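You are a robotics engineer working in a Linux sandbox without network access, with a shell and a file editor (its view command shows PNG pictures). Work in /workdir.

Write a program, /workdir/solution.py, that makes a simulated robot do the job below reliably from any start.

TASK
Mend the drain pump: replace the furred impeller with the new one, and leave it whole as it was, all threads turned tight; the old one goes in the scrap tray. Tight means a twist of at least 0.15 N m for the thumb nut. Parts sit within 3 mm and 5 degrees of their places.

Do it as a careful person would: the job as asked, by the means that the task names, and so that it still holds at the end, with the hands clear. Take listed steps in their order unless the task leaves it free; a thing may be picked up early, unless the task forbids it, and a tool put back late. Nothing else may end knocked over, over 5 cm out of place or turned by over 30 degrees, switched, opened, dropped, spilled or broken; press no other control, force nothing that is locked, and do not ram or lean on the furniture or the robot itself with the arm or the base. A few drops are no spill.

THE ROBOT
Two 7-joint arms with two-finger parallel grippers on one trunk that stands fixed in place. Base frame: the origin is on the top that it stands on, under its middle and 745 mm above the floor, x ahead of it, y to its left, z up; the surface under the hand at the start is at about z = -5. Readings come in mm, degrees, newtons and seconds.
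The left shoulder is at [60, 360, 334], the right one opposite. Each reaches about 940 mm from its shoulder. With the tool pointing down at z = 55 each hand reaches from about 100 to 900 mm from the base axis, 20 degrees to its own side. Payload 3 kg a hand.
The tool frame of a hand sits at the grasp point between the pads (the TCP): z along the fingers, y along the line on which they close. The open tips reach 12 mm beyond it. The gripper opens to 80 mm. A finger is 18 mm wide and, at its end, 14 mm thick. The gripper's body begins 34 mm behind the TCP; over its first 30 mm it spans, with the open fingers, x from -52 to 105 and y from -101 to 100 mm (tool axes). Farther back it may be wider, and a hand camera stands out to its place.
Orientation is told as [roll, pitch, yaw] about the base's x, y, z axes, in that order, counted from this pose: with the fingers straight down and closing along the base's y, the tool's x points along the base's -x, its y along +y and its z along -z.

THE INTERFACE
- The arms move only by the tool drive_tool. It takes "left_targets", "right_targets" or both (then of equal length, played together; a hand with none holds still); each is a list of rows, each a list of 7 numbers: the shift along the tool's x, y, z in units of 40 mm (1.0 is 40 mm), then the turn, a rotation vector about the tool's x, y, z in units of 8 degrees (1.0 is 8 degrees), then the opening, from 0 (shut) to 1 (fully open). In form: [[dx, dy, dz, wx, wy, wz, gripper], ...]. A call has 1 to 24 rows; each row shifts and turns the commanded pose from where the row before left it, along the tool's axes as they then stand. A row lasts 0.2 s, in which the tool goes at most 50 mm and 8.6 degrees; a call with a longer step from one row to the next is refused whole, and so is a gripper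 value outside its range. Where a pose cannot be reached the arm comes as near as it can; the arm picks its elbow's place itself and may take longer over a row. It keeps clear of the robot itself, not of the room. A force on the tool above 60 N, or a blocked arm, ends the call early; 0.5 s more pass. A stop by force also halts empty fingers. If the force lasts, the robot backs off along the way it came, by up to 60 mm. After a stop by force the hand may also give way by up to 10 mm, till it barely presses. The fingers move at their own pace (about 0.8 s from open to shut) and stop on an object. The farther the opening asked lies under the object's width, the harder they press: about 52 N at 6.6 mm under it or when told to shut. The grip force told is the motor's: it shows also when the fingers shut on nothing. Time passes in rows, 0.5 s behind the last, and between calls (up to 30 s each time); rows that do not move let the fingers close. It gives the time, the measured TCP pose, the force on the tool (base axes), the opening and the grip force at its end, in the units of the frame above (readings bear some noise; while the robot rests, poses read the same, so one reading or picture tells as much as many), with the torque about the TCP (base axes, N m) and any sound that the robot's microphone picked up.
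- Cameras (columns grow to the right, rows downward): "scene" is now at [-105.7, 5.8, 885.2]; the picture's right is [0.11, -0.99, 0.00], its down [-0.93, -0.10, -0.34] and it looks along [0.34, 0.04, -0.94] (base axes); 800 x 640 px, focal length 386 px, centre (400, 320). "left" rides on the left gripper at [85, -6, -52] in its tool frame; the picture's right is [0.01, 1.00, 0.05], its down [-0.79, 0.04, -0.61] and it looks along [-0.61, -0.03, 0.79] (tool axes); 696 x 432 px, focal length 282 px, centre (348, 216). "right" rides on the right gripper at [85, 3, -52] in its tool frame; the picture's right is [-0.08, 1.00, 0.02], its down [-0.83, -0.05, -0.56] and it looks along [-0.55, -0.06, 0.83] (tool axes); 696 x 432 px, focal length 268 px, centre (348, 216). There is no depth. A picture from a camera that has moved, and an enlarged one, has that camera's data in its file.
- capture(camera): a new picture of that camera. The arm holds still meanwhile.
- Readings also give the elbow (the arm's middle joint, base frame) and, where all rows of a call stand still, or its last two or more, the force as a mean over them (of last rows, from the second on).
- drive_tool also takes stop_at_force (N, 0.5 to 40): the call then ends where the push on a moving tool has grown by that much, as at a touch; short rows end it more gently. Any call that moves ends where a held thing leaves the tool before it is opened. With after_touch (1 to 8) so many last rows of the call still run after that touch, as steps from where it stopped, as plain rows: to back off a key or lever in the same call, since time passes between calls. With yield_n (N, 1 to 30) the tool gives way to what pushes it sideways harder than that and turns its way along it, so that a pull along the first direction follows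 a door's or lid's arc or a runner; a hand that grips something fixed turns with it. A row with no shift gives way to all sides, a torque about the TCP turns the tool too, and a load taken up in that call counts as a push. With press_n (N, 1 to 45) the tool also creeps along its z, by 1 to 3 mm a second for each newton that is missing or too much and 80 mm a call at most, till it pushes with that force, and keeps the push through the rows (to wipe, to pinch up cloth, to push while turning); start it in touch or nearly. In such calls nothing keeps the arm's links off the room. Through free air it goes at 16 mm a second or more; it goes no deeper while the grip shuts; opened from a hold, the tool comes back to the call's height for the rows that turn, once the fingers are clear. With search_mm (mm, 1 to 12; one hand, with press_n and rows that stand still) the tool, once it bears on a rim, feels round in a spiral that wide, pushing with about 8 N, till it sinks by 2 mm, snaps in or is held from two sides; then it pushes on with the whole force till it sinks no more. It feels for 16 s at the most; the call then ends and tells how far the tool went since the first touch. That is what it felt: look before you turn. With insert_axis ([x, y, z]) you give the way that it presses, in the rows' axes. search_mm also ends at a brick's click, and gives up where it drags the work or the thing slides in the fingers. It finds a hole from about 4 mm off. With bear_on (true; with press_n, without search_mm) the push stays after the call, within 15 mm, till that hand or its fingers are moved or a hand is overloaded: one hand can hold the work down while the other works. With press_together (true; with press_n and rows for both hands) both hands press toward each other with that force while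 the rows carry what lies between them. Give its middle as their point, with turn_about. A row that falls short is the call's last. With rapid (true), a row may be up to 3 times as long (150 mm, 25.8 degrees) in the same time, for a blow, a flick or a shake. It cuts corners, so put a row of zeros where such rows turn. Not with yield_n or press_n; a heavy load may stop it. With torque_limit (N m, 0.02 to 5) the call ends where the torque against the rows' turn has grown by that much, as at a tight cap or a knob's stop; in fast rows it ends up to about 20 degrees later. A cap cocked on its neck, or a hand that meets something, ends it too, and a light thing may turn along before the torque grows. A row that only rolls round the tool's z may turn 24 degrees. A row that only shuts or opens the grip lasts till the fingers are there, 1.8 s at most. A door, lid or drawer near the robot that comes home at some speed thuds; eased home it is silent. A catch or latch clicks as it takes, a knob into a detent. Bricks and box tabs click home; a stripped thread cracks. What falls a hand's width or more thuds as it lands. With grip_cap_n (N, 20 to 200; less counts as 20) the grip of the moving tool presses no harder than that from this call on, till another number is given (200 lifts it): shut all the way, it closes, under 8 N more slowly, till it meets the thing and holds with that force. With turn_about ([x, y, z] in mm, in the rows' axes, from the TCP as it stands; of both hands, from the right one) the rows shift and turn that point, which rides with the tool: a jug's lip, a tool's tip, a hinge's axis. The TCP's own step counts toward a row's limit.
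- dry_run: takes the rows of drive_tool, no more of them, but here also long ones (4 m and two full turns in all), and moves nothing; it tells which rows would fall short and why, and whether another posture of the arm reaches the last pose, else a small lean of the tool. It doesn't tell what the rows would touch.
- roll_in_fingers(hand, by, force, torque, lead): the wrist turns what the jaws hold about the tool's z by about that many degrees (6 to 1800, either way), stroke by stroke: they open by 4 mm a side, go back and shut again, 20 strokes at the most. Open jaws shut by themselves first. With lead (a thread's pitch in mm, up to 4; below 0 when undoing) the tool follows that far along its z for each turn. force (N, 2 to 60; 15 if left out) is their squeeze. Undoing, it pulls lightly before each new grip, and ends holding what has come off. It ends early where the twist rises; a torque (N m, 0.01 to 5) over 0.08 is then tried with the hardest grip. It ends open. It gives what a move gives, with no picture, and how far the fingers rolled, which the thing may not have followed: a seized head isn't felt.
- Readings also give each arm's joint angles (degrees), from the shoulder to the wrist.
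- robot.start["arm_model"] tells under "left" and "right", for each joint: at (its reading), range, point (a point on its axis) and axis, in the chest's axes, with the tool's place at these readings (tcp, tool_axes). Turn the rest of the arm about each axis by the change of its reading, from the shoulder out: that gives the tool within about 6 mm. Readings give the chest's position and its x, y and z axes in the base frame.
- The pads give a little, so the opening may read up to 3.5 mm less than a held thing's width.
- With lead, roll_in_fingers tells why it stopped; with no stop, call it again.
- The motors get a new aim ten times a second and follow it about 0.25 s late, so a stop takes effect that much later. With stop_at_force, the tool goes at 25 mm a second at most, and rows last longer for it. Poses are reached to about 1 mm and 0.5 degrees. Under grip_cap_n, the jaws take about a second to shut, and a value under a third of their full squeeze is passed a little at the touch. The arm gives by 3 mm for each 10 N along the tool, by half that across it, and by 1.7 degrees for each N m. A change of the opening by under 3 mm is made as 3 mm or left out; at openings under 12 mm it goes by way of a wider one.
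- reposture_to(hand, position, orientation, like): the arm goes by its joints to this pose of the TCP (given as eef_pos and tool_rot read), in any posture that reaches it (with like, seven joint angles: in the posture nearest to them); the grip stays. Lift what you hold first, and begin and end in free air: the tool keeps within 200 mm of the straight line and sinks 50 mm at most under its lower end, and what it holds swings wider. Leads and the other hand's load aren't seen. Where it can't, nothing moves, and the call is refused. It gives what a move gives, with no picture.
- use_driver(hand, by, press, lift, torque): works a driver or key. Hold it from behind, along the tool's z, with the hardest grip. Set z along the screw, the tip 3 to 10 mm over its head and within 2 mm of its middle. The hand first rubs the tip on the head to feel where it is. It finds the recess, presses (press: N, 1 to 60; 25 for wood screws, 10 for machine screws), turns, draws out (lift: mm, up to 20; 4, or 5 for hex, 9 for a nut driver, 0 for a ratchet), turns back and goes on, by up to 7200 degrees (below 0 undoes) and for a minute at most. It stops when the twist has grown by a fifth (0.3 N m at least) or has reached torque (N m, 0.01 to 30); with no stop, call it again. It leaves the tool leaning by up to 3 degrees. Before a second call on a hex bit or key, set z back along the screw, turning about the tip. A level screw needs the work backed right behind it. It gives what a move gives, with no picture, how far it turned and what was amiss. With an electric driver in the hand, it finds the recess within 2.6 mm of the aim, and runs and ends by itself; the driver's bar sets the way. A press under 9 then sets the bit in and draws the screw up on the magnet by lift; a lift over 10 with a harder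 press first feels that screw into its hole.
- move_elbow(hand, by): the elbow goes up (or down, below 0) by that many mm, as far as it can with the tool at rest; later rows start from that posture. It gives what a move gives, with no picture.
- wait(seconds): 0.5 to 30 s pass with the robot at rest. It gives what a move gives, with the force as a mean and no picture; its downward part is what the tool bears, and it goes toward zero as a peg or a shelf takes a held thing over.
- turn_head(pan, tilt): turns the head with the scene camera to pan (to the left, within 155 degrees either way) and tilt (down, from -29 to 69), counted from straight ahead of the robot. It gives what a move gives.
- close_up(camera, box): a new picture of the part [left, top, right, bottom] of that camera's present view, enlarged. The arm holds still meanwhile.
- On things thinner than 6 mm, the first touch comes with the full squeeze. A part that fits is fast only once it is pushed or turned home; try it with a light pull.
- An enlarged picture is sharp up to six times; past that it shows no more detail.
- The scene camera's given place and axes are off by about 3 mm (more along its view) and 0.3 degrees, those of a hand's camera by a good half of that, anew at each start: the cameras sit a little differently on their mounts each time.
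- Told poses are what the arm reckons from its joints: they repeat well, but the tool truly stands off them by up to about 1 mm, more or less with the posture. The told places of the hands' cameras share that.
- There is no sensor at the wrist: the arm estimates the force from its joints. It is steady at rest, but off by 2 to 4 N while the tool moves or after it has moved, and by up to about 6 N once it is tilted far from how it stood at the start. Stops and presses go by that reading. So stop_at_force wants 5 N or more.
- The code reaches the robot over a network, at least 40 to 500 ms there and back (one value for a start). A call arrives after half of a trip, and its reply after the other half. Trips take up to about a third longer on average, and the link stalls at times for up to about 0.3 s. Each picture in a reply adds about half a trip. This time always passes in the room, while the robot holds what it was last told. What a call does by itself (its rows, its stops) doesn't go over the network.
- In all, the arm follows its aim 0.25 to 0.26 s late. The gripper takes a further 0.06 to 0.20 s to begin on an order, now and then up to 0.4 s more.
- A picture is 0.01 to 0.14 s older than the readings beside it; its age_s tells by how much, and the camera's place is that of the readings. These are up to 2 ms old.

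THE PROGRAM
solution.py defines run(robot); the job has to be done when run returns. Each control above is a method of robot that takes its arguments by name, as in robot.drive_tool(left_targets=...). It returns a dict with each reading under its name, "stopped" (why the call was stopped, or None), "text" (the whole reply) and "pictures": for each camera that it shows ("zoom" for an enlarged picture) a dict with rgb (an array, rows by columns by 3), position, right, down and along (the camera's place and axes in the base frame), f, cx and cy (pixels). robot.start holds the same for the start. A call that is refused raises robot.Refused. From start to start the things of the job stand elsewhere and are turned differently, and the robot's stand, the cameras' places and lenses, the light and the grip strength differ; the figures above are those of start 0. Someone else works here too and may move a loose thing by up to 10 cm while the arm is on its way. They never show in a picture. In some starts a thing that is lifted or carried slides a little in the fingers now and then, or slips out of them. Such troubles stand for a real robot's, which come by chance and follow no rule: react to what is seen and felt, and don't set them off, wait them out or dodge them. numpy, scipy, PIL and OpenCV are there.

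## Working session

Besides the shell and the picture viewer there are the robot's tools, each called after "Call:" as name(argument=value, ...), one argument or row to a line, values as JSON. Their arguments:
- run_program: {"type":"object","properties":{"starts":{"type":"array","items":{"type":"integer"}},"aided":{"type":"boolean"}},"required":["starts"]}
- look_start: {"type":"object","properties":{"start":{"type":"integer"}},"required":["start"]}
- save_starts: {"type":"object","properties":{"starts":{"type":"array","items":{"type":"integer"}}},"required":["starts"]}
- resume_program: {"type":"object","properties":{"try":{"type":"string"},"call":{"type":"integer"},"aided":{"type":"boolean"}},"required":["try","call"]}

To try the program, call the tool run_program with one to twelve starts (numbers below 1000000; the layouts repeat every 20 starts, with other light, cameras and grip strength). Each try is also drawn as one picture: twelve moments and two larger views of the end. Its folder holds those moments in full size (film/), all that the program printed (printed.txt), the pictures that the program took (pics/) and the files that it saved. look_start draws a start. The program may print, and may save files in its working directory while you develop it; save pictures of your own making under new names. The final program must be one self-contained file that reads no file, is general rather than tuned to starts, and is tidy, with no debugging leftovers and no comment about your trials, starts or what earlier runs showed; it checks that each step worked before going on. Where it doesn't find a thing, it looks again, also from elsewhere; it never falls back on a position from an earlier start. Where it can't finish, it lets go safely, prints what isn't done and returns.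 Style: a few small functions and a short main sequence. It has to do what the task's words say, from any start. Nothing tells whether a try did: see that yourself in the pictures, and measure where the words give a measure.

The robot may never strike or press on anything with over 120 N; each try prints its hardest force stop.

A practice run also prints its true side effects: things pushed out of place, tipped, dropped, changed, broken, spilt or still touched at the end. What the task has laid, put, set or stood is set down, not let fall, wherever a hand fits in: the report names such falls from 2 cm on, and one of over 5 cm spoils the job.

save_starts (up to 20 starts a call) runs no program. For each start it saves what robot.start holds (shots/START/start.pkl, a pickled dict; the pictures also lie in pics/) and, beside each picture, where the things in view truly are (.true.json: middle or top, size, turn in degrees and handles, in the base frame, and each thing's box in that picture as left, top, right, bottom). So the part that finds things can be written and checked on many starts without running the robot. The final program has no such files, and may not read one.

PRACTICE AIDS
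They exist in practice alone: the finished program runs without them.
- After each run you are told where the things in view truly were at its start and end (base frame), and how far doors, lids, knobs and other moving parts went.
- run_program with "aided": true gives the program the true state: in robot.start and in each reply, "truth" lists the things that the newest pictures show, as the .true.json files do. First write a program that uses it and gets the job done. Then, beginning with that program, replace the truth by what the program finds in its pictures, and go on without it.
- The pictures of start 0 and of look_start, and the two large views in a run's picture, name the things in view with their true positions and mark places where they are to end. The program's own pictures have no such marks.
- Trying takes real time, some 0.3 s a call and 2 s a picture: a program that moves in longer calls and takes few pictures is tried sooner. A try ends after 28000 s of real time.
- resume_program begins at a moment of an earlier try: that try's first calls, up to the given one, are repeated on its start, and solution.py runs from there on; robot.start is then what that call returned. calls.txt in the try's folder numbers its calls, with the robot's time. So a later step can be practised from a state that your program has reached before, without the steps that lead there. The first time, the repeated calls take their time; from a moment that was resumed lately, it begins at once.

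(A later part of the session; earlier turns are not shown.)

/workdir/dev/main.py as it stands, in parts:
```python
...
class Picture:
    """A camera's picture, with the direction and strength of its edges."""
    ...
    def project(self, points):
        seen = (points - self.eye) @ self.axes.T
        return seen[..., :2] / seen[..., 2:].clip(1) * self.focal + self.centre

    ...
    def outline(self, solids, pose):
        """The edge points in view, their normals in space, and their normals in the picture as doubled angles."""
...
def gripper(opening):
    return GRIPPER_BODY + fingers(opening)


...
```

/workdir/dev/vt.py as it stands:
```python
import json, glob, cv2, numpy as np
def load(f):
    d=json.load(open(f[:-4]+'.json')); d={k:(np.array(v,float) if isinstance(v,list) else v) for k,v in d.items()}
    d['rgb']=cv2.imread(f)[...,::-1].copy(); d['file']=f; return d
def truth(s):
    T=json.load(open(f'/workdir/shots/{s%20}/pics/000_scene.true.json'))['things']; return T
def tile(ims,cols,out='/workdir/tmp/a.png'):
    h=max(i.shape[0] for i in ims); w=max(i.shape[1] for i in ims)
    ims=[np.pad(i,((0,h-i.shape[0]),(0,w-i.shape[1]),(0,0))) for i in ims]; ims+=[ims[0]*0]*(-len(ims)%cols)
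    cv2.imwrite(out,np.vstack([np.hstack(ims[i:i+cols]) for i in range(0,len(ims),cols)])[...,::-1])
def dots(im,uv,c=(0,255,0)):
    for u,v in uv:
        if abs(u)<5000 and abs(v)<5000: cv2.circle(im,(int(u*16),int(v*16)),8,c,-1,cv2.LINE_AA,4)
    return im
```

Call:
run_program(
  starts=[3],
  aided=true,
)

```text
start 3: the program ran to its end; ended at 39 s after 22 calls; force stops 0; side effects: none; picture: runs/018_start3/film.png
truly, at the start (base frame, mm): new impeller middle [241.0, -131.0, 0.0], turned -58.0 degrees; pump housing middle [236.0, 42.0, 79.0], turned -92.0 degrees; thumb nut middle [251.0, 90.0, 91.0], turned -73.0 degrees; thumb nut middle [248.0, -7.0, 91.0], turned -118.0 degrees; scrap tray top [114.0, -139.0, -6.0], turned 143.0 degrees; leaflet middle [523.0, 51.0, 117.0], turned -88.0 degrees
truly, at the end (base frame, mm): new impeller middle [241.0, -131.0, 0.0], turned -58.0 degrees; pump housing middle [236.0, 42.0, 79.0], turned -92.0 degrees; thumb nut middle [251.0, 90.0, 91.0], turned -73.0 degrees; thumb nut middle [248.0, -7.0, 91.0], turned -118.0 degrees; scrap tray top [114.0, -139.0, -6.0], turned 143.0 degrees
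```

```bash
cd /workdir/dev && cat > t5.py <<'E'
from main import *
from vt import *
import pickle
ims=[]
for shot,T in pickle.load(open('../runs/018_start3/log.pkl','rb')):
    P=Picture(shot); im=shot['rgb'].copy()
    for S in gripper(80): dots(im,P.project(P.outline([S],T)[0]))
    ims.append(cv2.resize(im,(800,int(im.shape[0]*800/im.shape[1]))))
tile(ims,2)
E
python3 t5.py
```

```text
(no output)
```

View /workdir/tmp/a.png

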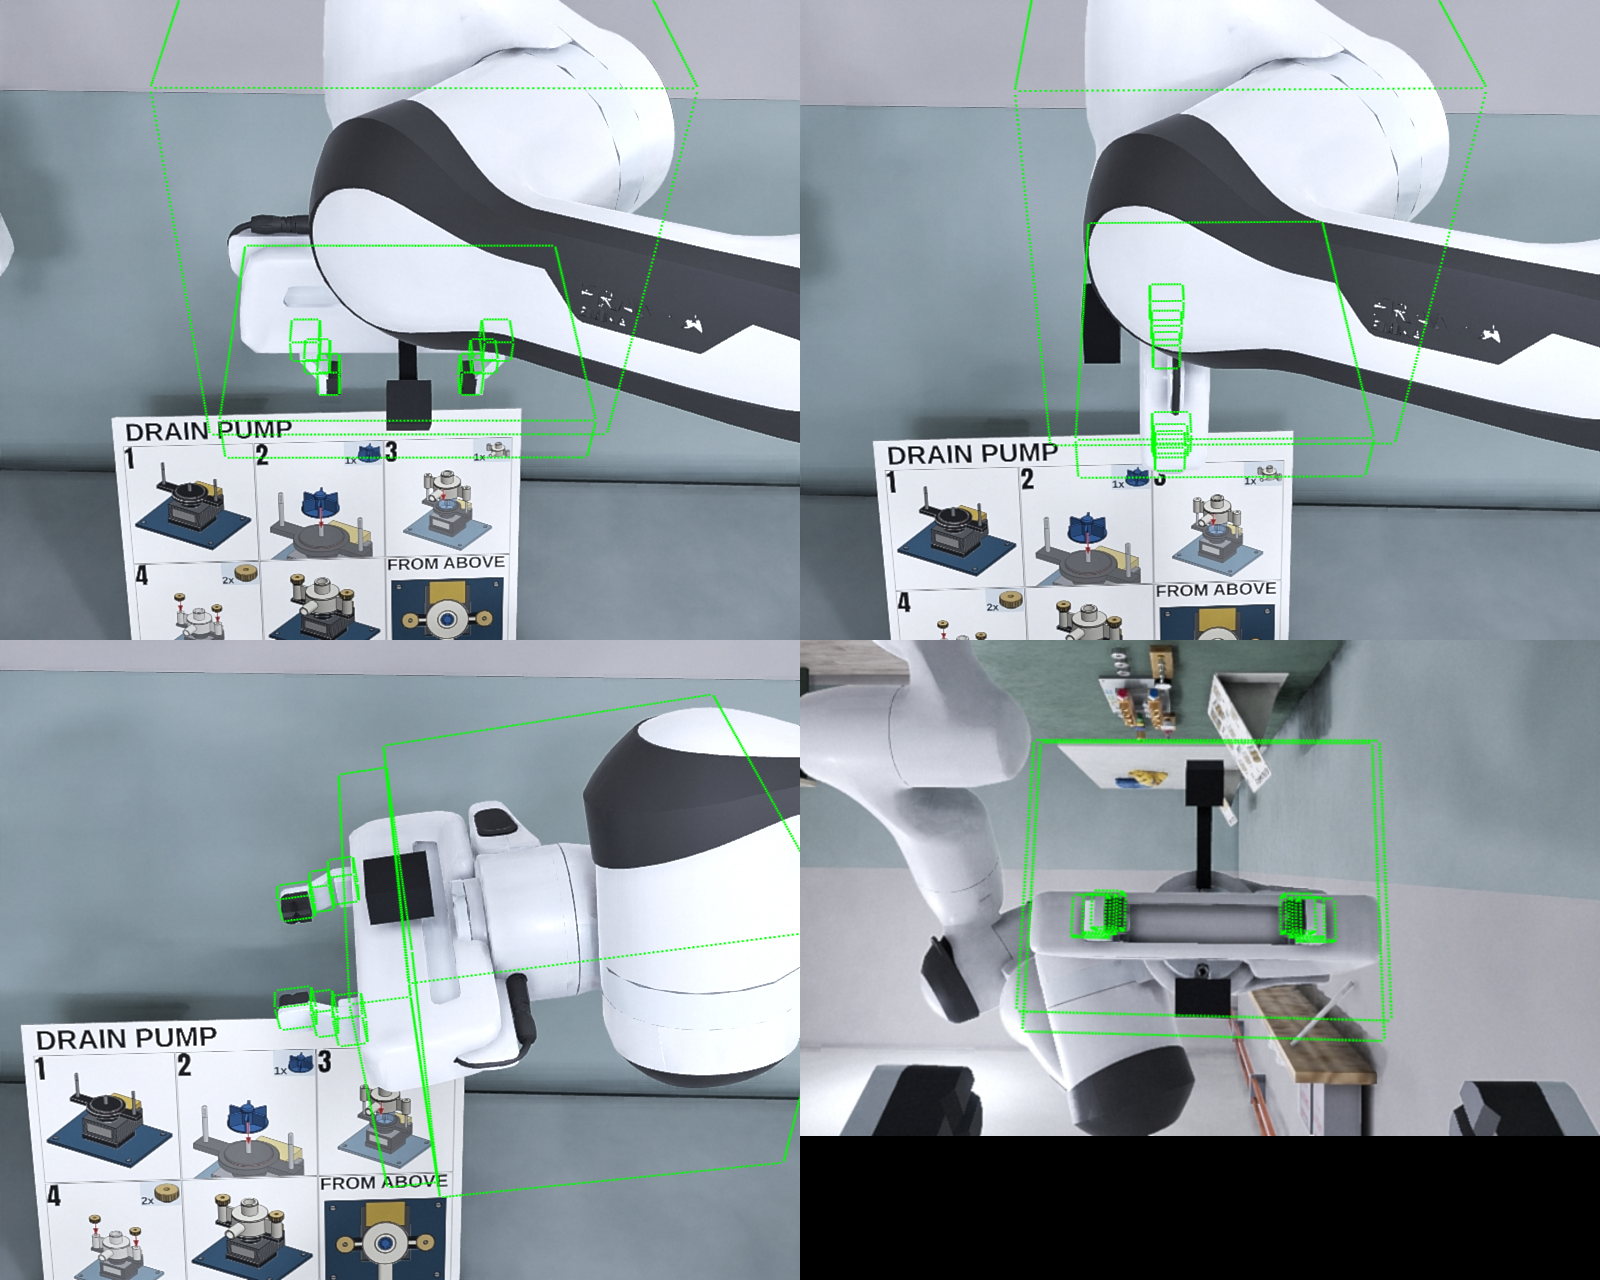

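```bash
cd /workdir && cat dev/build.sh && cat dev/p1_vision.py
```

```text
#!/bin/bash
# build.sh [final]
cd /workdir/dev; cat p1_vision.py p2_hand.py p3_job.py > main.py
if [ "$1" = final ]; then cp main.py ../solution.py; else cat main.py debug.py $1 > ../solution.py; fi
python3 -c "import sys; sys.path.insert(0,'/workdir'); import solution" && wc -l ../solution.py
"""Mends the drain pump: thumb nuts and housing off, impellers exchanged, housing and nuts back on.

Poses are 4 x 4 matrices in the base frame, in mm and degrees. A part's origin is the middle of its foot.
A hand's pose has its z pointing back from the fingers, so that a hand reaching down stands upright.
"""
import itertools

import cv2
import numpy as np
from numpy.linalg import inv, norm
from scipy.spatial.transform import Rotation


class Trouble(Exception):
    """A step did not go as it should."""


# ---------------------------------------------------------------- geometry

def frame(x=0, y=0, z=0, roll=0, pitch=0, yaw=0):
    pose = np.eye(4)
    pose[:3, :3] = Rotation.from_euler('xyz', [roll, pitch, yaw], degrees=True).as_matrix()
    pose[:3, 3] = x, y, z
    return pose


def place_of(pose):
    return pose[:3, 3]


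def yaw_of(pose):
    return np.degrees(np.arctan2(-pose[0, 1], pose[1, 1]))


def tilt_of(pose):
    return np.degrees(np.arccos(np.clip(pose[2, 2], -1, 1)))


def upright(pose):
    return frame(*place_of(pose), yaw=yaw_of(pose))


def above(pose, height):
    return frame(z=height) @ pose


def carried(pose, points):
    return points @ pose[:3, :3].T + pose[:3, 3]


def wrapped(angle, period=360):
    return (angle + period / 2) % period - period / 2


def grid(*axes):
    return np.stack(np.meshgrid(*axes, indexing='ij'), -1).astype(float)


class Solid:
    """A box or a cylinder about its z, given by the pose of its middle and its half sizes."""

    def __init__(self, pose, half, is_round):
        self.pose, self.inverse = pose, inv(pose)
        self.half, self.is_round = np.maximum(half, 0.05), is_round

    def moved(self, pose):
        return Solid(pose @ self.pose, self.half, self.is_round)

    def scaled(self, size):
        return Solid(frame(*place_of(self.pose) * (size - 1)) @ self.pose, self.half * size, self.is_round)

    def edges(self, eye):
        """Pairs of close points along the edges and along the flanks that the eye sees."""
        def span(count):
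            return np.linspace(-1, 1, int(count) + 2)[1:-1, None] + [0, 1e-3]

        def line(*columns):
            return np.stack(np.broadcast_arrays(*columns), -1)

        if self.is_round:
            x, y, _ = carried(self.inverse, eye) / self.half
            flanks = np.arctan2(y, x) + np.arccos(1 / max(np.hypot(x, y), 1)) * np.array([1, -1])
            rim = np.pi * span(10 + 3 * self.half[0])
            lines = [line(np.cos(rim), np.sin(rim), end) for end in (-1, 1)]
            lines += [line(np.cos(flank), np.sin(flank), span(self.half[2])) for flank in flanks]
        else:
            lines = [np.roll(line(span(self.half[axis]), a, b), axis, -1)
                     for axis in range(3) for a in (-1, 1) for b in (-1, 1)]
        return carried(self.pose, np.concatenate(lines) * self.half)

    def hides(self, points, eye):
        start = carried(self.inverse, points) / (self.half - 0.03)
        ray = carried(self.inverse, eye) / (self.half - 0.03) - start + 1e-9
        first, last = np.sort([(-1 - start) / ray, (1 - start) / ray], axis=0)
        enter, leave = first.max(1).clip(0), last.min(1)
        start, ray = start[:, :2], ray[:, :2]
        nearest = np.clip(-(start * ray).sum(1) / (ray ** 2).sum(1), enter, leave)
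        return (enter < leave) & (self.is_round * norm(start + nearest[:, None] * ray, axis=1) < 1)

    def distance(self, points):
        return norm((np.abs(carried(self.inverse, points)) - self.half).clip(0), axis=-1)


def cylinder(radius, low, high, **where):
    return Solid(frame(**where) @ frame(z=(low + high) / 2), (radius, radius, (high - low) / 2), True)


def box(xs, ys, zs, **where):
    return Solid(frame(**where) @ frame(*np.mean([xs, ys, zs], 1)), np.ptp([xs, ys, zs], 1) / 2, False)


# ---------------------------------------------------------------- shapes, at the pump's nominal size

STUDS = (-48, 48)
FLANGE_HEIGHT, EAR_HEIGHT, IMPELLER_GAP = 63.4, 29.5, 2.6
NUT = [cylinder(6.5, 0, 6), cylinder(11.4, 4.9, 11.4), cylinder(10.62, 10, 12.5), cylinder(2.62, 0, 12.5)]
IMPELLER = [cylinder(19.2, 0, 2), cylinder(6.27, 1, 19), cylinder(4.85, 5, 20.6),
            *(box((-19.1, 19.1), (-1.17, 1.17), (2, 15.3), yaw=yaw) for yaw in (30, 90, 150))]
HOUSING = [cylinder(27.4, 0.5, EAR_HEIGHT), cylinder(12.4, EAR_HEIGHT, 49.9), cylinder(8.55, 30, 49.9),
           box((-1.9, 1.9), (-42, 42), (2.3, 27.7)),
           *(cylinder(radius, 0.5, EAR_HEIGHT, y=y) for radius in (7.7, 2.8) for y in STUDS),
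           *(cylinder(radius, 20, 54.5, z=15.4, pitch=-90) for radius in (8.7, 6))]
CLOSED_PUMP = HOUSING + [solid.moved(frame(0, y, EAR_HEIGHT)) for solid in NUT for y in STUDS]
PAD_CORNERS = np.array([(-8.75, 0, -9.6), (-8.75, 9.35, -9.6), (-8.75, 9.35, 5.5), (-8.75, 7.9, 5.5),
                        (8.75, 7.9, 5.5), (8.75, 0, 5.5)])


def fingers(gap):
    return [box(xs, side * (gap / 2 + np.array(ys)), zs) for side in (-1, 1)
            for xs, ys, zs in (((-9, 9), (0, 14), (-12.6, 8)), ((-10, 10), (6, 22), (8, 20)),
                               ((-11, 11), (12, 30), (20, 36)))]


def pad_outlines(gap):
    pads = [(PAD_CORNERS + [0, gap / 2, 0]) * [1, side, 1] for side in (-1, 1)]
    return [box(*zip(a, b)) for corners in pads for a, b in zip(corners, corners[1:])]


# ---------------------------------------------------------------- fitting shapes to pictures

def sample(image, pixels):
    return cv2.remap(image, pixels.astype('f4'), None, cv2.INTER_CUBIC)


class Picture:
    """A camera's picture, with the direction and strength of its edges."""

    def __init__(self, shot, correction=0, screens=()):
        self.eye, self.screens = np.array(shot['position']) + correction, screens
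        self.axes = np.array([shot['right'], shot['down'], shot['along']])
        self.focal, self.centre = shot['f'], np.array([shot['cx'], shot['cy']]) - 0.5
        self.rgb = np.asarray(shot['rgb'], 'f4')
        down, right = np.gradient(cv2.GaussianBlur(np.sqrt(self.rgb + 8), (0, 0), 1), axis=(0, 1))
        self.edges = np.dstack([(right ** 2 - down ** 2).sum(2), (2 * right * down).sum(2)])
        self.directions = self.edges / ((right ** 2 + down ** 2).sum(2, keepdims=True) + 0.02)

    def project(self, points):
        seen = (points - self.eye) @ self.axes.T
        return seen[..., :2] / seen[..., 2:].clip(1) * self.focal + self.centre

    def pixels_per_mm(self, point):
        return self.focal / max((point - self.eye) @ self.axes[2], 30)

    def outline(self, solids, pose):
        """The edge points in view, their normals in space, and their normals in the picture as doubled angles."""
        eye = carried(inv(pose), self.eye)
        edges = np.concatenate([solid.edges(eye) for solid in solids])
        edges = carried(pose, edges[~np.any([solid.hides(edges[:, 0], eye) for solid in solids], 0)])
        for screen in self.screens:
            shown = ~screen.hides(edges[:, 0], self.eye)
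            edges = edges[shown] if shown.sum() > 30 else edges
        normals = np.cross(edges[:, 1] - edges[:, 0], edges[:, 0] - self.eye)
        u, v = (self.project(edges[:, 1]) - self.project(edges[:, 0])).T
        doubled = 2 * np.arctan2(u, -v)
        return edges[:, 0], normals / norm(normals, axis=1)[:, None], np.c_[np.cos(doubled), np.sin(doubled)]

    def search(self, solids, guesses, reach, depth):
        """The guesses, each shifted to where it meets the edges best, the likeliest first."""
        step = max(1, reach / 12)
        across = np.arange(-reach, reach + 0.1, step)
        shifts = grid(across, across, np.linspace(-depth, depth, 1 + 2 * int(depth / 2 / step))).reshape(-1, 3)
        directions = cv2.GaussianBlur(self.directions, (0, 0), 0.5 * step * self.pixels_per_mm(place_of(guesses[0])))
        found = []
        for guess in guesses:
            points, _, doubled = self.outline(solids, guess)
            few = slice(None, None, len(points) // 150 + 1)
            scores = (sample(directions, self.project(points[few] + shifts[:, None])) * doubled[few]).sum(2).mean(1)
            found.append((scores.max(), frame(*shifts[scores.argmax()]) @ guess))
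        return [pose for _, pose in sorted(found, key=lambda entry: -entry[0])]

    def snap(self, solids, pose, reach, may_turn):
        """The pose, drawn onto the strongest edges within reach."""
        points, normals, doubled = self.outline(solids, pose)
        steps, middle = np.linspace(-reach, reach, 41), points.mean(0)
        probes = self.project(points[:, None] + steps[:, None] * normals[:, None])
        strength = np.sqrt((sample(self.edges, probes) * doubled[:, None]).sum(2).clip(0))
        strength *= np.exp(-(steps / reach) ** 2 / 2)
        offsets = steps[strength.argmax(1)]
        trust = np.minimum(strength.max(1) / 0.4, 1) * (np.abs(offsets) < reach)
        effects, change = np.c_[normals, np.cross(points - middle, normals)], np.zeros(6)
        damping = np.diag([0.02] * 3 + [10 if may_turn else 1e12] * 3)
        for _ in range(5):
            weighted = effects.T * trust / (1 + ((effects @ change - offsets) * 4 / reach) ** 2)
            change = np.linalg.solve(weighted @ effects + damping, weighted @ offsets)
        return frame(*middle + change[:3], *np.degrees(change[3:])) @ frame(*-middle) @ pose

    def fit(self, solids, pose, reach, may_turn):
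        """The pose that fits the edges, and how well each point of its outline is borne out."""
        finest = 2 / self.pixels_per_mm(place_of(pose))
        for snap_reach in np.geomspace(max(reach, finest), max(0.35, finest), 10):
            pose = self.snap(solids, pose, snap_reach, may_turn)
        points, _, doubled = self.outline(solids, pose)
        return pose, (sample(self.directions, self.project(points[None])) * doubled).sum(2)

    def match(self, solids, guesses, reach, depth=0, may_turn=True):
        """The pose near the guesses that fits best, and the share of its outline that the picture shows."""
        def best_of(poses):
            fits = [self.fit(solids, pose, max(1.2, reach / 10), may_turn) for pose in poses]
            return max(fits, key=lambda fit: np.sum(fit[1] - 0.5))

        pose, _ = best_of(self.search(solids, guesses, reach, depth)[:8])
        ray = place_of(pose) - self.eye
        pose, agreement = best_of(frame(*ray * share) @ pose for share in np.linspace(-0.03, 0.03, 7))
        return pose, agreement.mean()


def enlarged(robot, camera, view, point, width):
    """A new picture of so many mm about a point, which is given as the camera saw it in that view."""
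    size = np.array(view.rgb.shape[1::-1])
    half = size / 2 * np.clip(width * view.pixels_per_mm(point) / size[0], 1 / 6, 1)
    middle = np.clip(view.project(point), half, size - half)
    return robot.close_up(camera=camera, box=[int(v) for v in (*middle - half, *middle + half)])['pictures']['zoom']


# ---------------------------------------------------------------- finding things by their colour

MAP = grid(np.arange(-40, 630, 2), np.arange(-540, 540, 2), 0)[:, :, 0]
LOOKS = {'red': lambda r, g, b: r > 1.9 * g,
         'blue': lambda r, g, b: g + b > 3.6 * r,
         'brass': lambda r, g, b: (r > 1.3 * b) & (g > 1.15 * b) & (r < 1.6 * g),
         'rugged': lambda r, g, b: cv2.morphologyEx(g, cv2.MORPH_GRADIENT, np.ones((5, 5))) > 0.3}


def top_view(picture, height):
    return sample(cv2.GaussianBlur(picture.rgb, (0, 0), 0.7), picture.project(MAP + [0, 0, height])).clip(0, 255)


def patches(picture, look, height):
    """The outlines of the patches with that look on a level plane, the largest first."""
    rgb = top_view(picture, height)
    seen = rgb.sum(2) > 0
    table_colour = np.median(picture.rgb.reshape(-1, 3) if seen.mean() < 0.1 else rgb[seen], axis=0)
    mask = (LOOKS[look](*cv2.split((rgb + 5) / (table_colour + 5))) & seen).astype('u1')
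    contours, _ = cv2.findContours(cv2.medianBlur(mask, 3), cv2.RETR_LIST, cv2.CHAIN_APPROX_SIMPLE)
    outlines = [MAP[contour[:, 0, 1], contour[:, 0, 0], :2].astype('f4') for contour in contours]
    return sorted((o for o in outlines if cv2.contourArea(o, True) > 60), key=cv2.contourArea, reverse=True)


def leaflet_foot(picture):
    """The middle of the leaflet's lower edge, with y along that edge, and the edge's length."""
    edges = cv2.Canny(top_view(picture, 0).astype('u1'), 25, 60)
    lines = cv2.HoughLinesP(cv2.dilate(edges, np.ones((2, 1))), 1, np.pi / 720, 100, None, 150, 4)
    found = []
    for u0, v0, u1, v1 in [] if lines is None else lines.reshape(-1, 4):
        a, b = MAP[v0, u0], MAP[v1, u1]
        yaw = wrapped(np.degrees(np.arctan2(a[0] - b[0], b[1] - a[1])), 180)
        if abs(yaw) < 45 and a[0] + b[0] > 400:
            found.append((frame(*(a + b) / 2, yaw=yaw), norm(a - b)))
    return min(found, key=lambda edge: -inv(edge[0])[0, 3] - edge[1] / 10, default=None)


def tray_in(picture, table):
    """The pose of the scrap tray, if the picture shows all of it."""
    for outline in patches(picture, 'red', table + 22)[:1]:
        middle, sides, yaw = cv2.minAreaRect(outline)
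        if np.abs(np.sort(sides) - [102, 122]).max() < 16:
            return frame(*middle, table, yaw=yaw + 90 * (sides[0] < sides[1]))
    return None
```

```bash
cd /workdir && cat dev/p2_hand.py
```

```text
# ---------------------------------------------------------------- one hand

TOOL_AXES = np.array([-1, 1, -1])
GRIPPER_BODY = [box((-105, 52), (-101, 101), (34, 64)), box((-115, 65), (-105, 105), (64, 260))]
WRIST_MIDDLE = -45
SAFE_HEIGHT = 430
RESTING_POSTURE, WORKING_POSTURE = [60, -32, -50, 122, -25, 80, 20], [53, -20, 0, 127, 0, 73, 0]


class Hand:
    """An arm with its gripper and camera."""

    def __init__(self, robot, name):
        self.robot, self.name, self.reply = robot, name, robot.start
        self.side = 1 if name == 'left' else -1
        self.shoulder = np.array([60, 360 * self.side])
        self.aim, self.opening, self.is_resting = self.pose, self.gap, False
        self.first_pose, self.first_view = self.pose, Picture(robot.start['pictures'][name])
        self.camera_error = None

    def reading(self, key):
        return self.reply[f'{self.name}_{key}']

    @property
    def pose(self):
        return frame(*self.reading('eef_pos'), *self.reading('tool_rot'))

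    @property
    def gap(self):
        return self.reading('finger_gap')

    def bearing(self, pose):
        ahead, aside = place_of(pose)[:2] - self.shoulder
        return np.degrees(np.arctan2(aside, ahead))

    def wrist_at(self, pose):
        """Roughly the last joint's angle with the hand at that pose."""
        return WRIST_MIDDLE + wrapped(self.side * (yaw_of(pose) - self.bearing(pose)) - WRIST_MIDDLE)

    def awkwardness(self, pose):
        return abs(self.wrist_at(pose)) + 3 * max(0, 420 - norm(place_of(pose)[:2] - self.shoulder))

    def suits(self, pose):
        return abs(self.wrist_at(pose) - WRIST_MIDDLE) < 140 and norm(place_of(pose)[:2] - self.shoulder) > 250

    def coordinates(self, pose):
        """Place, roll, pitch and yaw, with the yaw counted the way that the wrist can turn."""
        roll, pitch, yaw = Rotation.from_matrix(pose[:3, :3]).as_euler('xyz', degrees=True)
        near = self.bearing(pose) + self.side * WRIST_MIDDLE
        if abs(wrapped(yaw - yaw_of(self.aim))) < 15:
            near = self.bearing(self.aim) + self.side * self.reading('joint angles')[6]
        return np.r_[place_of(pose), roll, pitch, near + wrapped(yaw - near)]

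    def track(self, start, goal, step, turn=8):
        """Poses along the straight way, at most so many mm and degrees apart."""
        start, goal = self.coordinates(start), self.coordinates(goal)
        change = np.abs(goal - start)
        count = int(max(norm(change[:3]) / step, change[3:].sum() / turn)) + 2
        return [frame(*point) for point in np.linspace(start, goal, count)]

    def rows(self, track):
        steps = [inv(a) @ b for a, b in zip(track, track[1:])]
        return [np.r_[place_of(step) * TOOL_AXES / 40,
                      Rotation.from_matrix(step[:3, :3]).as_rotvec(degrees=True) * TOOL_AXES / 8,
                      min(self.opening / 80, 1)].tolist() for step in steps]

    def can_reach(self, poses):
        rows = [row for a, b in zip([self.aim, *poses], poses) for row in self.rows(self.track(a, b, 400, 60))]
        try:
            return self.robot.dry_run(**{f'{self.name}_targets': rows})['text'].startswith('every row is in reach')
        except self.robot.Refused:
            return False

    def act(self, control, **arguments):
        """Runs one of the robot's own routines with this hand and tells why it stopped."""
        self.reply = getattr(self.robot, control)(hand=self.name, **arguments)
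        self.aim = self.pose
        return self.reply['stopped'] or ''

    def drive(self, track, **options):
        """Follows a track; tells whether a touch that was asked for ended it."""
        self.is_resting = False
        self.reply = self.robot.drive_tool(**{f'{self.name}_targets': self.rows(track)}, **options)
        stopped = self.reply['stopped'] or ('out of reach' if 'out of reach' in self.reply['text'] else '')
        lag = place_of(self.pose) - place_of(track[-1])
        twist = Rotation.from_matrix((inv(track[-1]) @ self.pose)[:3, :3]).as_rotvec(degrees=True)
        settled = frame(*lag * 0.4) @ track[-1] @ frame(0, 0, 0, *twist * 0.4)
        self.aim = self.pose if stopped or 'press_n' in options else settled
        if stopped and 'as was asked' not in stopped and 'search_mm' not in options:
            raise Trouble(stopped.split(';')[0])
        return bool(stopped)

    def move(self, pose, step=35, **options):
        track = self.track(self.aim, pose, step)
        return any(self.drive(track[first:first + 25], **options) for first in range(0, len(track) - 1, 24))

    def grip(self, opening):
        self.opening = opening
        self.drive([self.aim] * 2)

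    def press(self, force, **options):
        self.drive([self.aim] * 14, press_n=force, **options)

    def take_posture(self, x, y, yaw, posture):
        self.move(above(self.aim, SAFE_HEIGHT - self.aim[2, 3]), step=45)
        self.move(frame(x, y, SAFE_HEIGHT, yaw=yaw), step=45)
        self.act('reposture_to', position=[x, y, SAFE_HEIGHT], orientation=[0, 0, yaw], like=posture)

    def rest(self):
        """Takes the arm out of the other arm's way and out of the head's view."""
        if not self.is_resting:
            self.take_posture(520, 380 * self.side, 0, RESTING_POSTURE)
            self.is_resting = True

    def get_ready(self):
        """Brings the hand over the bench, with the elbow up."""
        self.take_posture(330, 0, -50 * self.side, WORKING_POSTURE)

    def is_cramped(self):
        return abs(self.reading('joint angles')[2]) > 40

    def picture(self, point, width):
        pose = self.pose
        shot = enlarged(self.robot, self.name, self.first_view, carried(self.first_pose @ inv(pose), point), width)
        if self.camera_error is None:
            return Picture(shot)
        return Picture(shot, pose[:3, :3] @ self.camera_error, [solid.moved(pose) for solid in fingers(self.gap)])

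    def calibrate(self):
        """Finds where the camera truly sits from how it sees the finger pads."""
        self.grip(20)
        pads, score = self.picture(place_of(self.pose), 130).match(pad_outlines(self.gap), [self.pose], 8, 8, False)
        if score < 0.7:
            raise Trouble(f'the {self.name} camera does not make out the fingers')
        self.camera_error = -place_of(inv(self.pose) @ pads)
```

```bash
cd /workdir && cat dev/p3_job.py
```

```text
# ---------------------------------------------------------------- the bench: what is where, and the ways between

SURE = 0.58
ROUND = 45
TRAY = [box((-60, 60), (-50, 50), (0, 25))]
MOTOR = [box((-70, 55), (-70, 70), (-FLANGE_HEIGHT, -58)), box((-28, 58), (-28, 28), (-58, -6)),
         cylinder(28, -6, 0), box((-7, 7), (-56, 56), (-6, 0)), *(cylinder(2.3, 0, 41, y=y) for y in STUDS)]


def points_of(solids, pose):
    return carried(pose, np.concatenate([solid.edges(np.zeros(3))[::3, 0] for solid in solids]))


def gripper(opening):
    return GRIPPER_BODY + fingers(opening)


def is_clear(solids, poses, cloud, margin):
    return all(solid.distance(carried(inv(pose), cloud)).min() > margin for pose in poses for solid in solids)


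class Part:
    """A loose part: its shape, how it is gripped, where it is and where it sits in the pump."""

    def __init__(self, name, solids, size, look, symmetry, width, grip_height, travel, seat):
        self.name, self.look, self.symmetry = name, look, symmetry
        self.solids = [solid.scaled(size) for solid in solids]
        self.points = points_of(self.solids, frame())
        self.middle = np.array([0, 0, self.points[:, 2].max() / 2])
        self.radius = norm(self.points - self.middle, axis=1).max()
        self.width, self.grip_height, self.travel = width * size, grip_height, travel * size
        self.turns = [frame(yaw=yaw) for yaw in range(0, 360, symmetry)]
        self.seat = self.pose = seat

    @property
    def centre(self):
        return carried(self.pose, self.middle)

    def is_engaged(self):
        """Whether it is on its shaft or studs, all the way down or not."""
        x, y, z = place_of(inv(self.seat) @ self.pose)
        return np.hypot(x, y) < 2.5 and -3 < z < self.travel and tilt_of(self.pose) < 10

    def height(self):
        return self.pose[2, 3] - self.seat[2, 3]


class Bench:
    """Knows where things are, and moves the hands among them."""

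    def __init__(self, robot):
        self.robot, self.hands = robot, [Hand(robot, 'right'), Hand(robot, 'left')]
        self.hand, self.held, self.hold = self.hands[0], None, None
        self.table, self.size, self.scene_error = 0, 1, np.zeros(3)
        self.pump = self.tray = self.leaflet = None
        self.parts = []

    def obstacles(self, but=None):
        foot, length = self.leaflet
        half = max(length, 460) - length / 2
        sheet = grid(0, np.arange(-half, half, 12), np.arange(0, 360, 12)).reshape(-1, 3)
        clouds = [carried(foot @ frame(pitch=36), sheet), points_of(MOTOR, self.pump), points_of(TRAY, self.tray)]
        clouds += [carried(part.pose, part.points) for part in self.parts
                   if part not in (but, self.held) and part.pose is not None]
        return np.concatenate(clouds)

    def route(self, start, goal):
        """Up, across at the least height that clears everything, and down."""
        solids, cloud = gripper(max(self.hand.gap, 50)), self.obstacles()
        if self.held:
            solids += [solid.moved(inv(self.hold)) for solid in self.held.solids]
        if np.abs(self.hand.coordinates(goal) - self.hand.coordinates(start))[[0, 1, 3, 4, 5]].max() < 5:
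            return [goal]
        for level in range(40, SAFE_HEIGHT, 20):
            up, down = (above(pose, max(0, level - pose[2, 3])) for pose in (start, goal))
            if is_clear(solids, self.hand.track(up, down, 20), cloud, 14):
                break
        return [up] * int(level > start[2, 3]) + [down] * int(level > goal[2, 3]) + [goal]

    def travel(self, goal):
        for pose in self.route(self.hand.aim, goal):
            self.hand.move(pose)

    def rest(self):
        for hand in self.hands:
            hand.rest()

    def use(self, hand):
        if hand is not self.hand:
            self.rest()
            self.hand = hand
        if hand.is_resting or (hand.is_cramped() and not self.held):
            hand.get_ready()
        if hand.camera_error is None:
            hand.calibrate()

    def can_visit(self, poses):
        stops = [self.hand.aim]
        for pose in poses:
            stops += self.route(stops[-1], above(pose, 30)) + [pose]
        return self.hand.can_reach(stops[1:])

    def choose(self, options, opening, but=None):
        """The handiest of the options, each a cost and some hand poses, that a hand can reach with room to spare."""
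        solids, cloud = gripper(opening), self.obstacles(but)
        for hand in [self.hand] if self.held else self.hands:
            suited = [(cost + sum(map(hand.awkwardness, poses)), poses)
                      for cost, poses in options if all(map(hand.suits, poses))]
            suited.sort(key=lambda option: option[0])
            for poses in itertools.islice((p for _, p in suited if is_clear(solids, p, cloud, 2)), 30):
                self.use(hand)
                if self.can_visit(poses):
                    return poses
        return None

    def free_spots(self, part):
        """Poses on the table with room for the part and the hand, each with a cost."""
        spots = grid(np.arange(160, 560, 30), np.arange(-330, 360, 30), self.table).reshape(-1, 3)
        cloud = self.obstacles(but=part)
        keep_off = [(np.zeros(2), 200), *((hand.shoulder, 240) for hand in self.hands)]
        if part.radius > 40:
            keep_off += [(place_of(thing)[:2], 135) for thing in [self.tray, self.parts[-1].pose] if thing is not None]
        free = [spot for spot in spots if norm(spot[:2] - cloud[:, :2], axis=1).min() > part.radius + 32
                and all(norm(spot[:2] - middle) > distance for middle, distance in keep_off)]
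        poses = [frame(*spot, yaw=yaw) for spot in free for yaw in (0, 45, 90, 135)]
        return [(norm(place_of(pose) - place_of(self.pump)), pose) for pose in poses
                if is_clear(gripper(60), [above(pose, part.grip_height)], cloud, 18)]

    # ------------------------------------------------------------ looking

    def overview(self, pan=0, point=(290, 0, 0), width=1150):
        self.rest()
        self.robot.turn_head(pan=pan, tilt=66)
        view = Picture(self.robot.capture(camera='scene')['pictures']['scene'])
        return Picture(enlarged(self.robot, 'scene', view, np.array(point), width), self.scene_error)

    def spots(self, picture, look, height, largest):
        """The middles of the patches with that look, leaving out what is printed on the leaflet."""
        foot, length = self.leaflet
        for outline in patches(picture, look, height):
            middle, radius = cv2.minEnclosingCircle(outline)
            spot = np.r_[middle, height]
            on_table = picture.eye + (spot - picture.eye) * (picture.eye[2] - self.table) / (picture.eye[2] - height)
            behind, aside, _ = carried(inv(foot), on_table)
            if radius < largest and (behind < 5 or abs(aside) > length / 2 + behind / 2):
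                yield spot

    def survey(self):
        """Finds leaflet, tray and pump from the head."""
        for pan in (0, 20, -20):
            picture = self.overview(pan)
            self.leaflet, self.tray = leaflet_foot(picture), tray_in(picture, self.table)
            if self.leaflet is None or self.tray is None:
                continue
            for a, b in itertools.combinations(self.spots(picture, 'brass', 100, 60), 2):
                if 55 < norm(a - b) < 115:
                    middle = (a + b) / 2 - [0, 0, 42]
                    guesses = [frame(*middle, yaw=yaw) for yaw in range(0, 360, 6)]
                    self.pump, score = self.overview(pan, middle, 250).match(CLOSED_PUMP, guesses, 24, may_turn=False)
                    if score > 0.45:
                        return
        raise Trouble('the head camera does not show pump, tray and leaflet')

    def measure_pump(self):
        """Two views from the hand give the pump's place and size, and with them the table's height."""
        eyes, rays, middle = [], [], carried(self.pump, np.array([-10, 0, 25]))
        self.use(self.hands[0])
        self.hand.grip(80)
        for aside in (-50, 50):
            self.travel(frame(*middle + [10, aside, 85], yaw=10))
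            picture = self.hand.picture(middle, 230)
            pose, score = picture.match(CLOSED_PUMP, [self.pump @ frame(yaw=yaw) for yaw in (-8, -4, 0, 4, 8)], 24, 16)
            if score < SURE:
                raise Trouble('the hand camera does not make out the pump')
            eyes.append(picture.eye)
            rays.append(place_of(pose) - picture.eye)
        self.size = norm(eyes[0] - eyes[1]) / norm(rays[0] - rays[1])
        pump = frame(*np.mean(eyes, 0) + self.size * np.mean(rays, 0), yaw=yaw_of(pose))
        shift = place_of(pump) - place_of(self.pump)
        self.pump, self.table = pump, pump[2, 3] - FLANGE_HEIGHT * self.size
        self.scene_error = self.scene_error + shift
        self.tray = frame(*(place_of(self.tray) + shift)[:2], self.table, yaw=yaw_of(self.tray))

    def view_from_above(self, point, heights=(65, 100, 150), but=None):
        options = [(2 * (height + back), [frame(*point, yaw=yaw) @ frame(-back, 0, height)])
                   for height in heights for back in (0, 60) for yaw in range(0, 360, 30)]
        chosen = self.choose(options, 80, but)
        if chosen:
            self.travel(chosen[0])
        return bool(chosen)

    def sees(self, part, guesses, reach, depth):
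        """Takes a close picture of the part; notes its pose if it is near one of the guesses."""
        picture = self.hand.picture(carried(guesses[0], part.middle), 3.2 * (part.radius + reach) + 15)
        pose, score = picture.match(part.solids, guesses, reach, depth)
        if score > SURE:
            part.pose = pose @ frame(yaw=yaw_of(inv(pose) @ self.hand.aim) * (part.symmetry == ROUND))
        return score > SURE

    def check(self, part):
        if not self.sees(part, [part.pose @ frame(yaw=yaw) for yaw in (0, -5, 5)], 8, 8):
            raise Trouble(f'the {part.name} is not where it should be')

    def whereabouts(self, part):
        """Where to look for a part: where it was, then wherever the cameras show something like it."""
        if part.pose is not None:
            yield part.centre
        height = self.table + part.middle[2]
        others = [other.centre for other in self.parts if other is not part and other.pose is not None]
        for spot in self.spots(self.overview(), part.look, height, part.radius + 15):
            if all(norm(spot - other) > 15 for other in others) and norm(spot - place_of(self.pump)) > 95:
                yield spot

    def find(self, part):
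        for spot in self.whereabouts(part):
            if self.view_from_above(spot):
                self.hand.grip(80)
                guesses = [frame(*spot - part.middle, yaw=yaw) for yaw in range(0, part.symmetry, 6)]
                if self.sees(part, guesses, 20, 8):
                    return
        part.pose = None
        raise Trouble(f'the {part.name} is not to be seen')

    def find_tray(self):
        if self.view_from_above(place_of(self.tray), heights=(190, 240)):
            tray = tray_in(self.hand.picture(place_of(self.tray), 600), self.table)
            if tray is not None:
                self.tray = tray
                return
        tray = tray_in(self.overview(), self.table)
        if tray is None:
            raise Trouble('the scrap tray is not to be seen')
        self.tray = tray


# ---------------------------------------------------------------- handling

PITCH, SNUG, TIGHT = 0.7, 0.2, 0.26
SPARE_OPENING = 11


def plan_hold(bench, part, goals):
    """Chooses a hand, and a hold on the part with which that hand can bring it to one of the goals."""
    holds = [frame(z=part.grip_height, yaw=yaw) for yaw in range(0, part.symmetry, 180)]
    grasps = [(turn, hold, upright(part.pose) @ turn @ hold) for turn in part.turns for hold in holds]
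    options = [(cost, [grasp, goal @ turn @ hold])
               for cost, goal in goals for _, hold, grasp in grasps for turn in part.turns]
    chosen = bench.choose(options, part.width + SPARE_OPENING, but=part)
    if not chosen:
        raise Trouble(f'no hand has room to move the {part.name}')
    turn, hold = next((turn, hold) for turn, hold, grasp in grasps if grasp is chosen[0])
    part.pose = part.pose @ turn
    return hold


def choose_target(bench, goals):
    """The pose among the goals to which the held part is best brought."""
    part = bench.held
    options = [(cost, [goal @ turn @ bench.hold]) for cost, goal in goals for turn in part.turns]
    chosen = bench.choose(options, part.width + SPARE_OPENING)
    if not chosen:
        bench.hand.get_ready()
        chosen = bench.choose(options, part.width + SPARE_OPENING)
    if not chosen:
        raise Trouble(f'the hand cannot bring the {part.name} to its place')
    return chosen[0] @ inv(bench.hold)


def reach_round(bench, part, hold):
    """Brings the open fingers down on either side of the part, looking again on the way."""
    hand = bench.hand
    bench.travel(above(upright(part.pose) @ hold, 35))
    hand.grip(part.width + SPARE_OPENING)
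    bench.check(part)
    hand.move(above(upright(part.pose) @ hold, 25))
    if hand.move(upright(part.pose) @ hold, step=4, stop_at_force=10):
        raise Trouble(f'the fingers met something by the {part.name}')
    bench.check(part)


def turn_nut(bench, nut, degrees, torque):
    """Some strokes on a nut that lies between the open fingers; tells why they ended."""
    hand = bench.hand
    hand.move(frame(*place_of(nut.pose), yaw=yaw_of(hand.aim)) @ frame(z=nut.grip_height), step=2)
    why = hand.act('roll_in_fingers', by=degrees, force=30, lead=PITCH if degrees > 0 else -PITCH, torque=torque)
    hand.opening = 0 if 'come off' in why else hand.gap
    bench.check(nut)
    return why


def pick(bench, part, goals):
    """Takes the part up in a way that suits the goals, unscrewing it if need be."""
    hold = plan_hold(bench, part, goals)
    hand = bench.hand
    reach_round(bench, part, hold)
    is_engaged = part.is_engaged()
    if is_engaged and part.name == 'thumb nut':
        if not any('come off' in turn_nut(bench, part, -1800, 1) for _ in range(8)):
            raise Trouble('the thumb nut does not come off')
    hand.grip(0)
    if abs(hand.gap + 1.2 - part.width) > 3:
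        raise Trouble(f'the fingers did not close squarely on the {part.name}')
    bench.held, bench.hold = part, inv(part.pose) @ hand.pose
    hand.move(above(hand.aim, 15 + is_engaged * (part.travel - part.height())), step=4)
    check_hold(bench)


def check_hold(bench):
    """Looks at how the part now lies in the fingers."""
    part, hand = bench.held, bench.hand
    guesses = [hand.pose @ frame(pitch=pitch, yaw=yaw) @ inv(bench.hold)
               for pitch in (0, -6, 6, -14, 14, -24, 24) for yaw in (0, -6, 6)]
    if hand.gap < 3 or not bench.sees(part, guesses, 8, 10):
        raise Trouble(f'the {part.name} is not in the fingers as it was')
    bench.hold = inv(part.pose) @ hand.pose


def lower(bench, target, start):
    """Lines the held part up so far above its target, then lowers it till it touches."""
    part, hand, over = bench.held, bench.hand, above(target, start)
    bench.travel(above(over, 12) @ bench.hold)
    for _ in range(4):
        check_hold(bench)
        errors = carried(part.pose, part.points) - carried(over, part.points)
        if norm(errors[:, :2], axis=1).max() < 0.5 and np.abs(errors[:, 2]).max() < 3:
            break
        hand.move(over @ bench.hold, step=8)
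    hand.move(above(hand.aim, -start - 4), step=2, stop_at_force=7)
    part.pose = hand.pose @ inv(bench.hold)


def release(bench):
    hand, bench.held = bench.hand, None
    hand.grip(hand.gap + SPARE_OPENING)
    hand.move(hand.aim @ frame(z=35), step=15)


def set_down(bench, goals):
    part, target = bench.held, choose_target(bench, goals)
    lower(bench, target, 10)
    if part.pose[2, 3] - target[2, 3] > 4:
        raise Trouble(f'the {part.name} met something on its way down')
    release(bench)
    bench.check(part)


def free_hand(bench):
    """After a mishap: sets down what is still held, opens the fingers and rises."""
    hand, part = bench.hand, bench.held
    if part and hand.gap > 3:
        try:
            hand.move(above(hand.aim, 50), step=8)
            return set_down(bench, bench.free_spots(part))
        except (Trouble, bench.robot.Refused) as trouble:
            print(f'while setting the {part.name} down: {trouble}')
        if bench.held and hand.gap > 3:
            hand.move(above(hand.aim, bench.table - hand.aim[2, 3]), step=4, stop_at_force=7)
            part.pose = hand.pose @ inv(bench.hold)
    release(bench)


# ---------------------------------------------------------------- the steps of the repair

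def get_to_know(bench):
    bench.survey()
    bench.measure_pump()


def list_parts(bench):
    size, pump = bench.size, bench.pump
    nuts = [Part('thumb nut', NUT, size, 'brass', symmetry=ROUND, width=22.4, grip_height=15, travel=11.5,
                 seat=pump @ frame(0, y * size, EAR_HEIGHT * size)) for y in STUDS]
    housing = Part('housing', HOUSING, size, 'rugged', symmetry=360, width=25.2, grip_height=EAR_HEIGHT * size + 14.3,
                   travel=41, seat=pump)
    old, new = [Part(name, IMPELLER, size, look, symmetry=60, width=38.3, grip_height=15.5, travel=15.5,
                     seat=pump @ frame(z=IMPELLER_GAP * size))
                for name, look in (('furred impeller', 'brass'), ('new impeller', 'blue'))]
    new.pose = None
    bench.parts = [*nuts, housing, old, new]
    return nuts, housing, old, new


def lay_aside(bench, part):
    bench.find(part)
    pick(bench, part, [(0, upright(part.pose))])
    set_down(bench, bench.free_spots(part))


def scrap(bench, impeller):
    def places():
        return [(3 * abs(x), bench.tray @ frame(x, 0, 4, yaw=yaw)) for x in (0, -15, 15) for yaw in (0, 30)]

    bench.find(impeller)
    pick(bench, impeller, places())
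    bench.find_tray()
    set_down(bench, places())
    bench.find_tray()
    if TRAY[0].moved(bench.tray).distance(impeller.centre) > 0:
        raise Trouble('the furred impeller is not in the tray')


def put_on(bench, part):
    """Sets a part on its shaft or studs, still holding it."""
    pick(bench, part, [(0, part.seat)])
    lower(bench, choose_target(bench, [(0, part.seat)]), part.travel + 5)
    if part.height() > part.travel - 2.5:
        bench.hand.press(10, search_mm=3)
        check_hold(bench)
    if not part.is_engaged():
        raise Trouble(f'the {part.name} does not go on')


def fit_impeller(bench, impeller):
    bench.find(impeller)
    put_on(bench, impeller)
    bench.hand.press(45)
    impeller.pose = frame(*place_of(impeller.seat), yaw=yaw_of(impeller.pose))
    release(bench)
    bench.check(impeller)
    if not impeller.is_engaged() or impeller.height() > 1.5:
        raise Trouble('the new impeller is not home')


def fit_housing(bench, housing):
    bench.find(housing)
    put_on(bench, housing)
    if housing.height() > 1.5:
        bench.hand.press(15)
    release(bench)
    bench.check(housing)
    if not housing.is_engaged() or housing.height() > 1.5:
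        raise Trouble('the housing is not down on its seat')


def fit_nut(bench, nut):
    bench.find(nut)
    if not nut.is_engaged():
        put_on(bench, nut)
        release(bench)
    reach_round(bench, nut, plan_hold(bench, nut, [(0, nut.seat)]))
    if not any('torque asked for' in turn_nut(bench, nut, 900, SNUG) for _ in range(6)):
        raise Trouble('the thumb nut does not get tight')
    turn_nut(bench, nut, 60, TIGHT)
    release(bench)
    if not nut.is_engaged() or nut.height() > 1.5:
        raise Trouble('the thumb nut sticks above the housing')


def persist(bench, step, *arguments):
    """Does a step, beginning it anew with a free hand whenever something goes wrong."""
    for attempts_left in reversed(range(5)):
        try:
            return step(bench, *arguments)
        except (Trouble, bench.robot.Refused) as trouble:
            print(f'{step.__name__}: {trouble}')
            free_hand(bench)
            if not attempts_left:
                raise


def run(robot):
    bench = Bench(robot)
    persist(bench, get_to_know)
    nuts, housing, old, new = list_parts(bench)
    steps = [(Bench.find, new), (lay_aside, nuts[0]), (lay_aside, nuts[1]), (lay_aside, housing), (scrap, old),
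             (fit_impeller, new), (fit_housing, housing), (fit_nut, nuts[0]), (fit_nut, nuts[1])]
    for step, part in steps:
        persist(bench, step, part)
    bench.rest()
```

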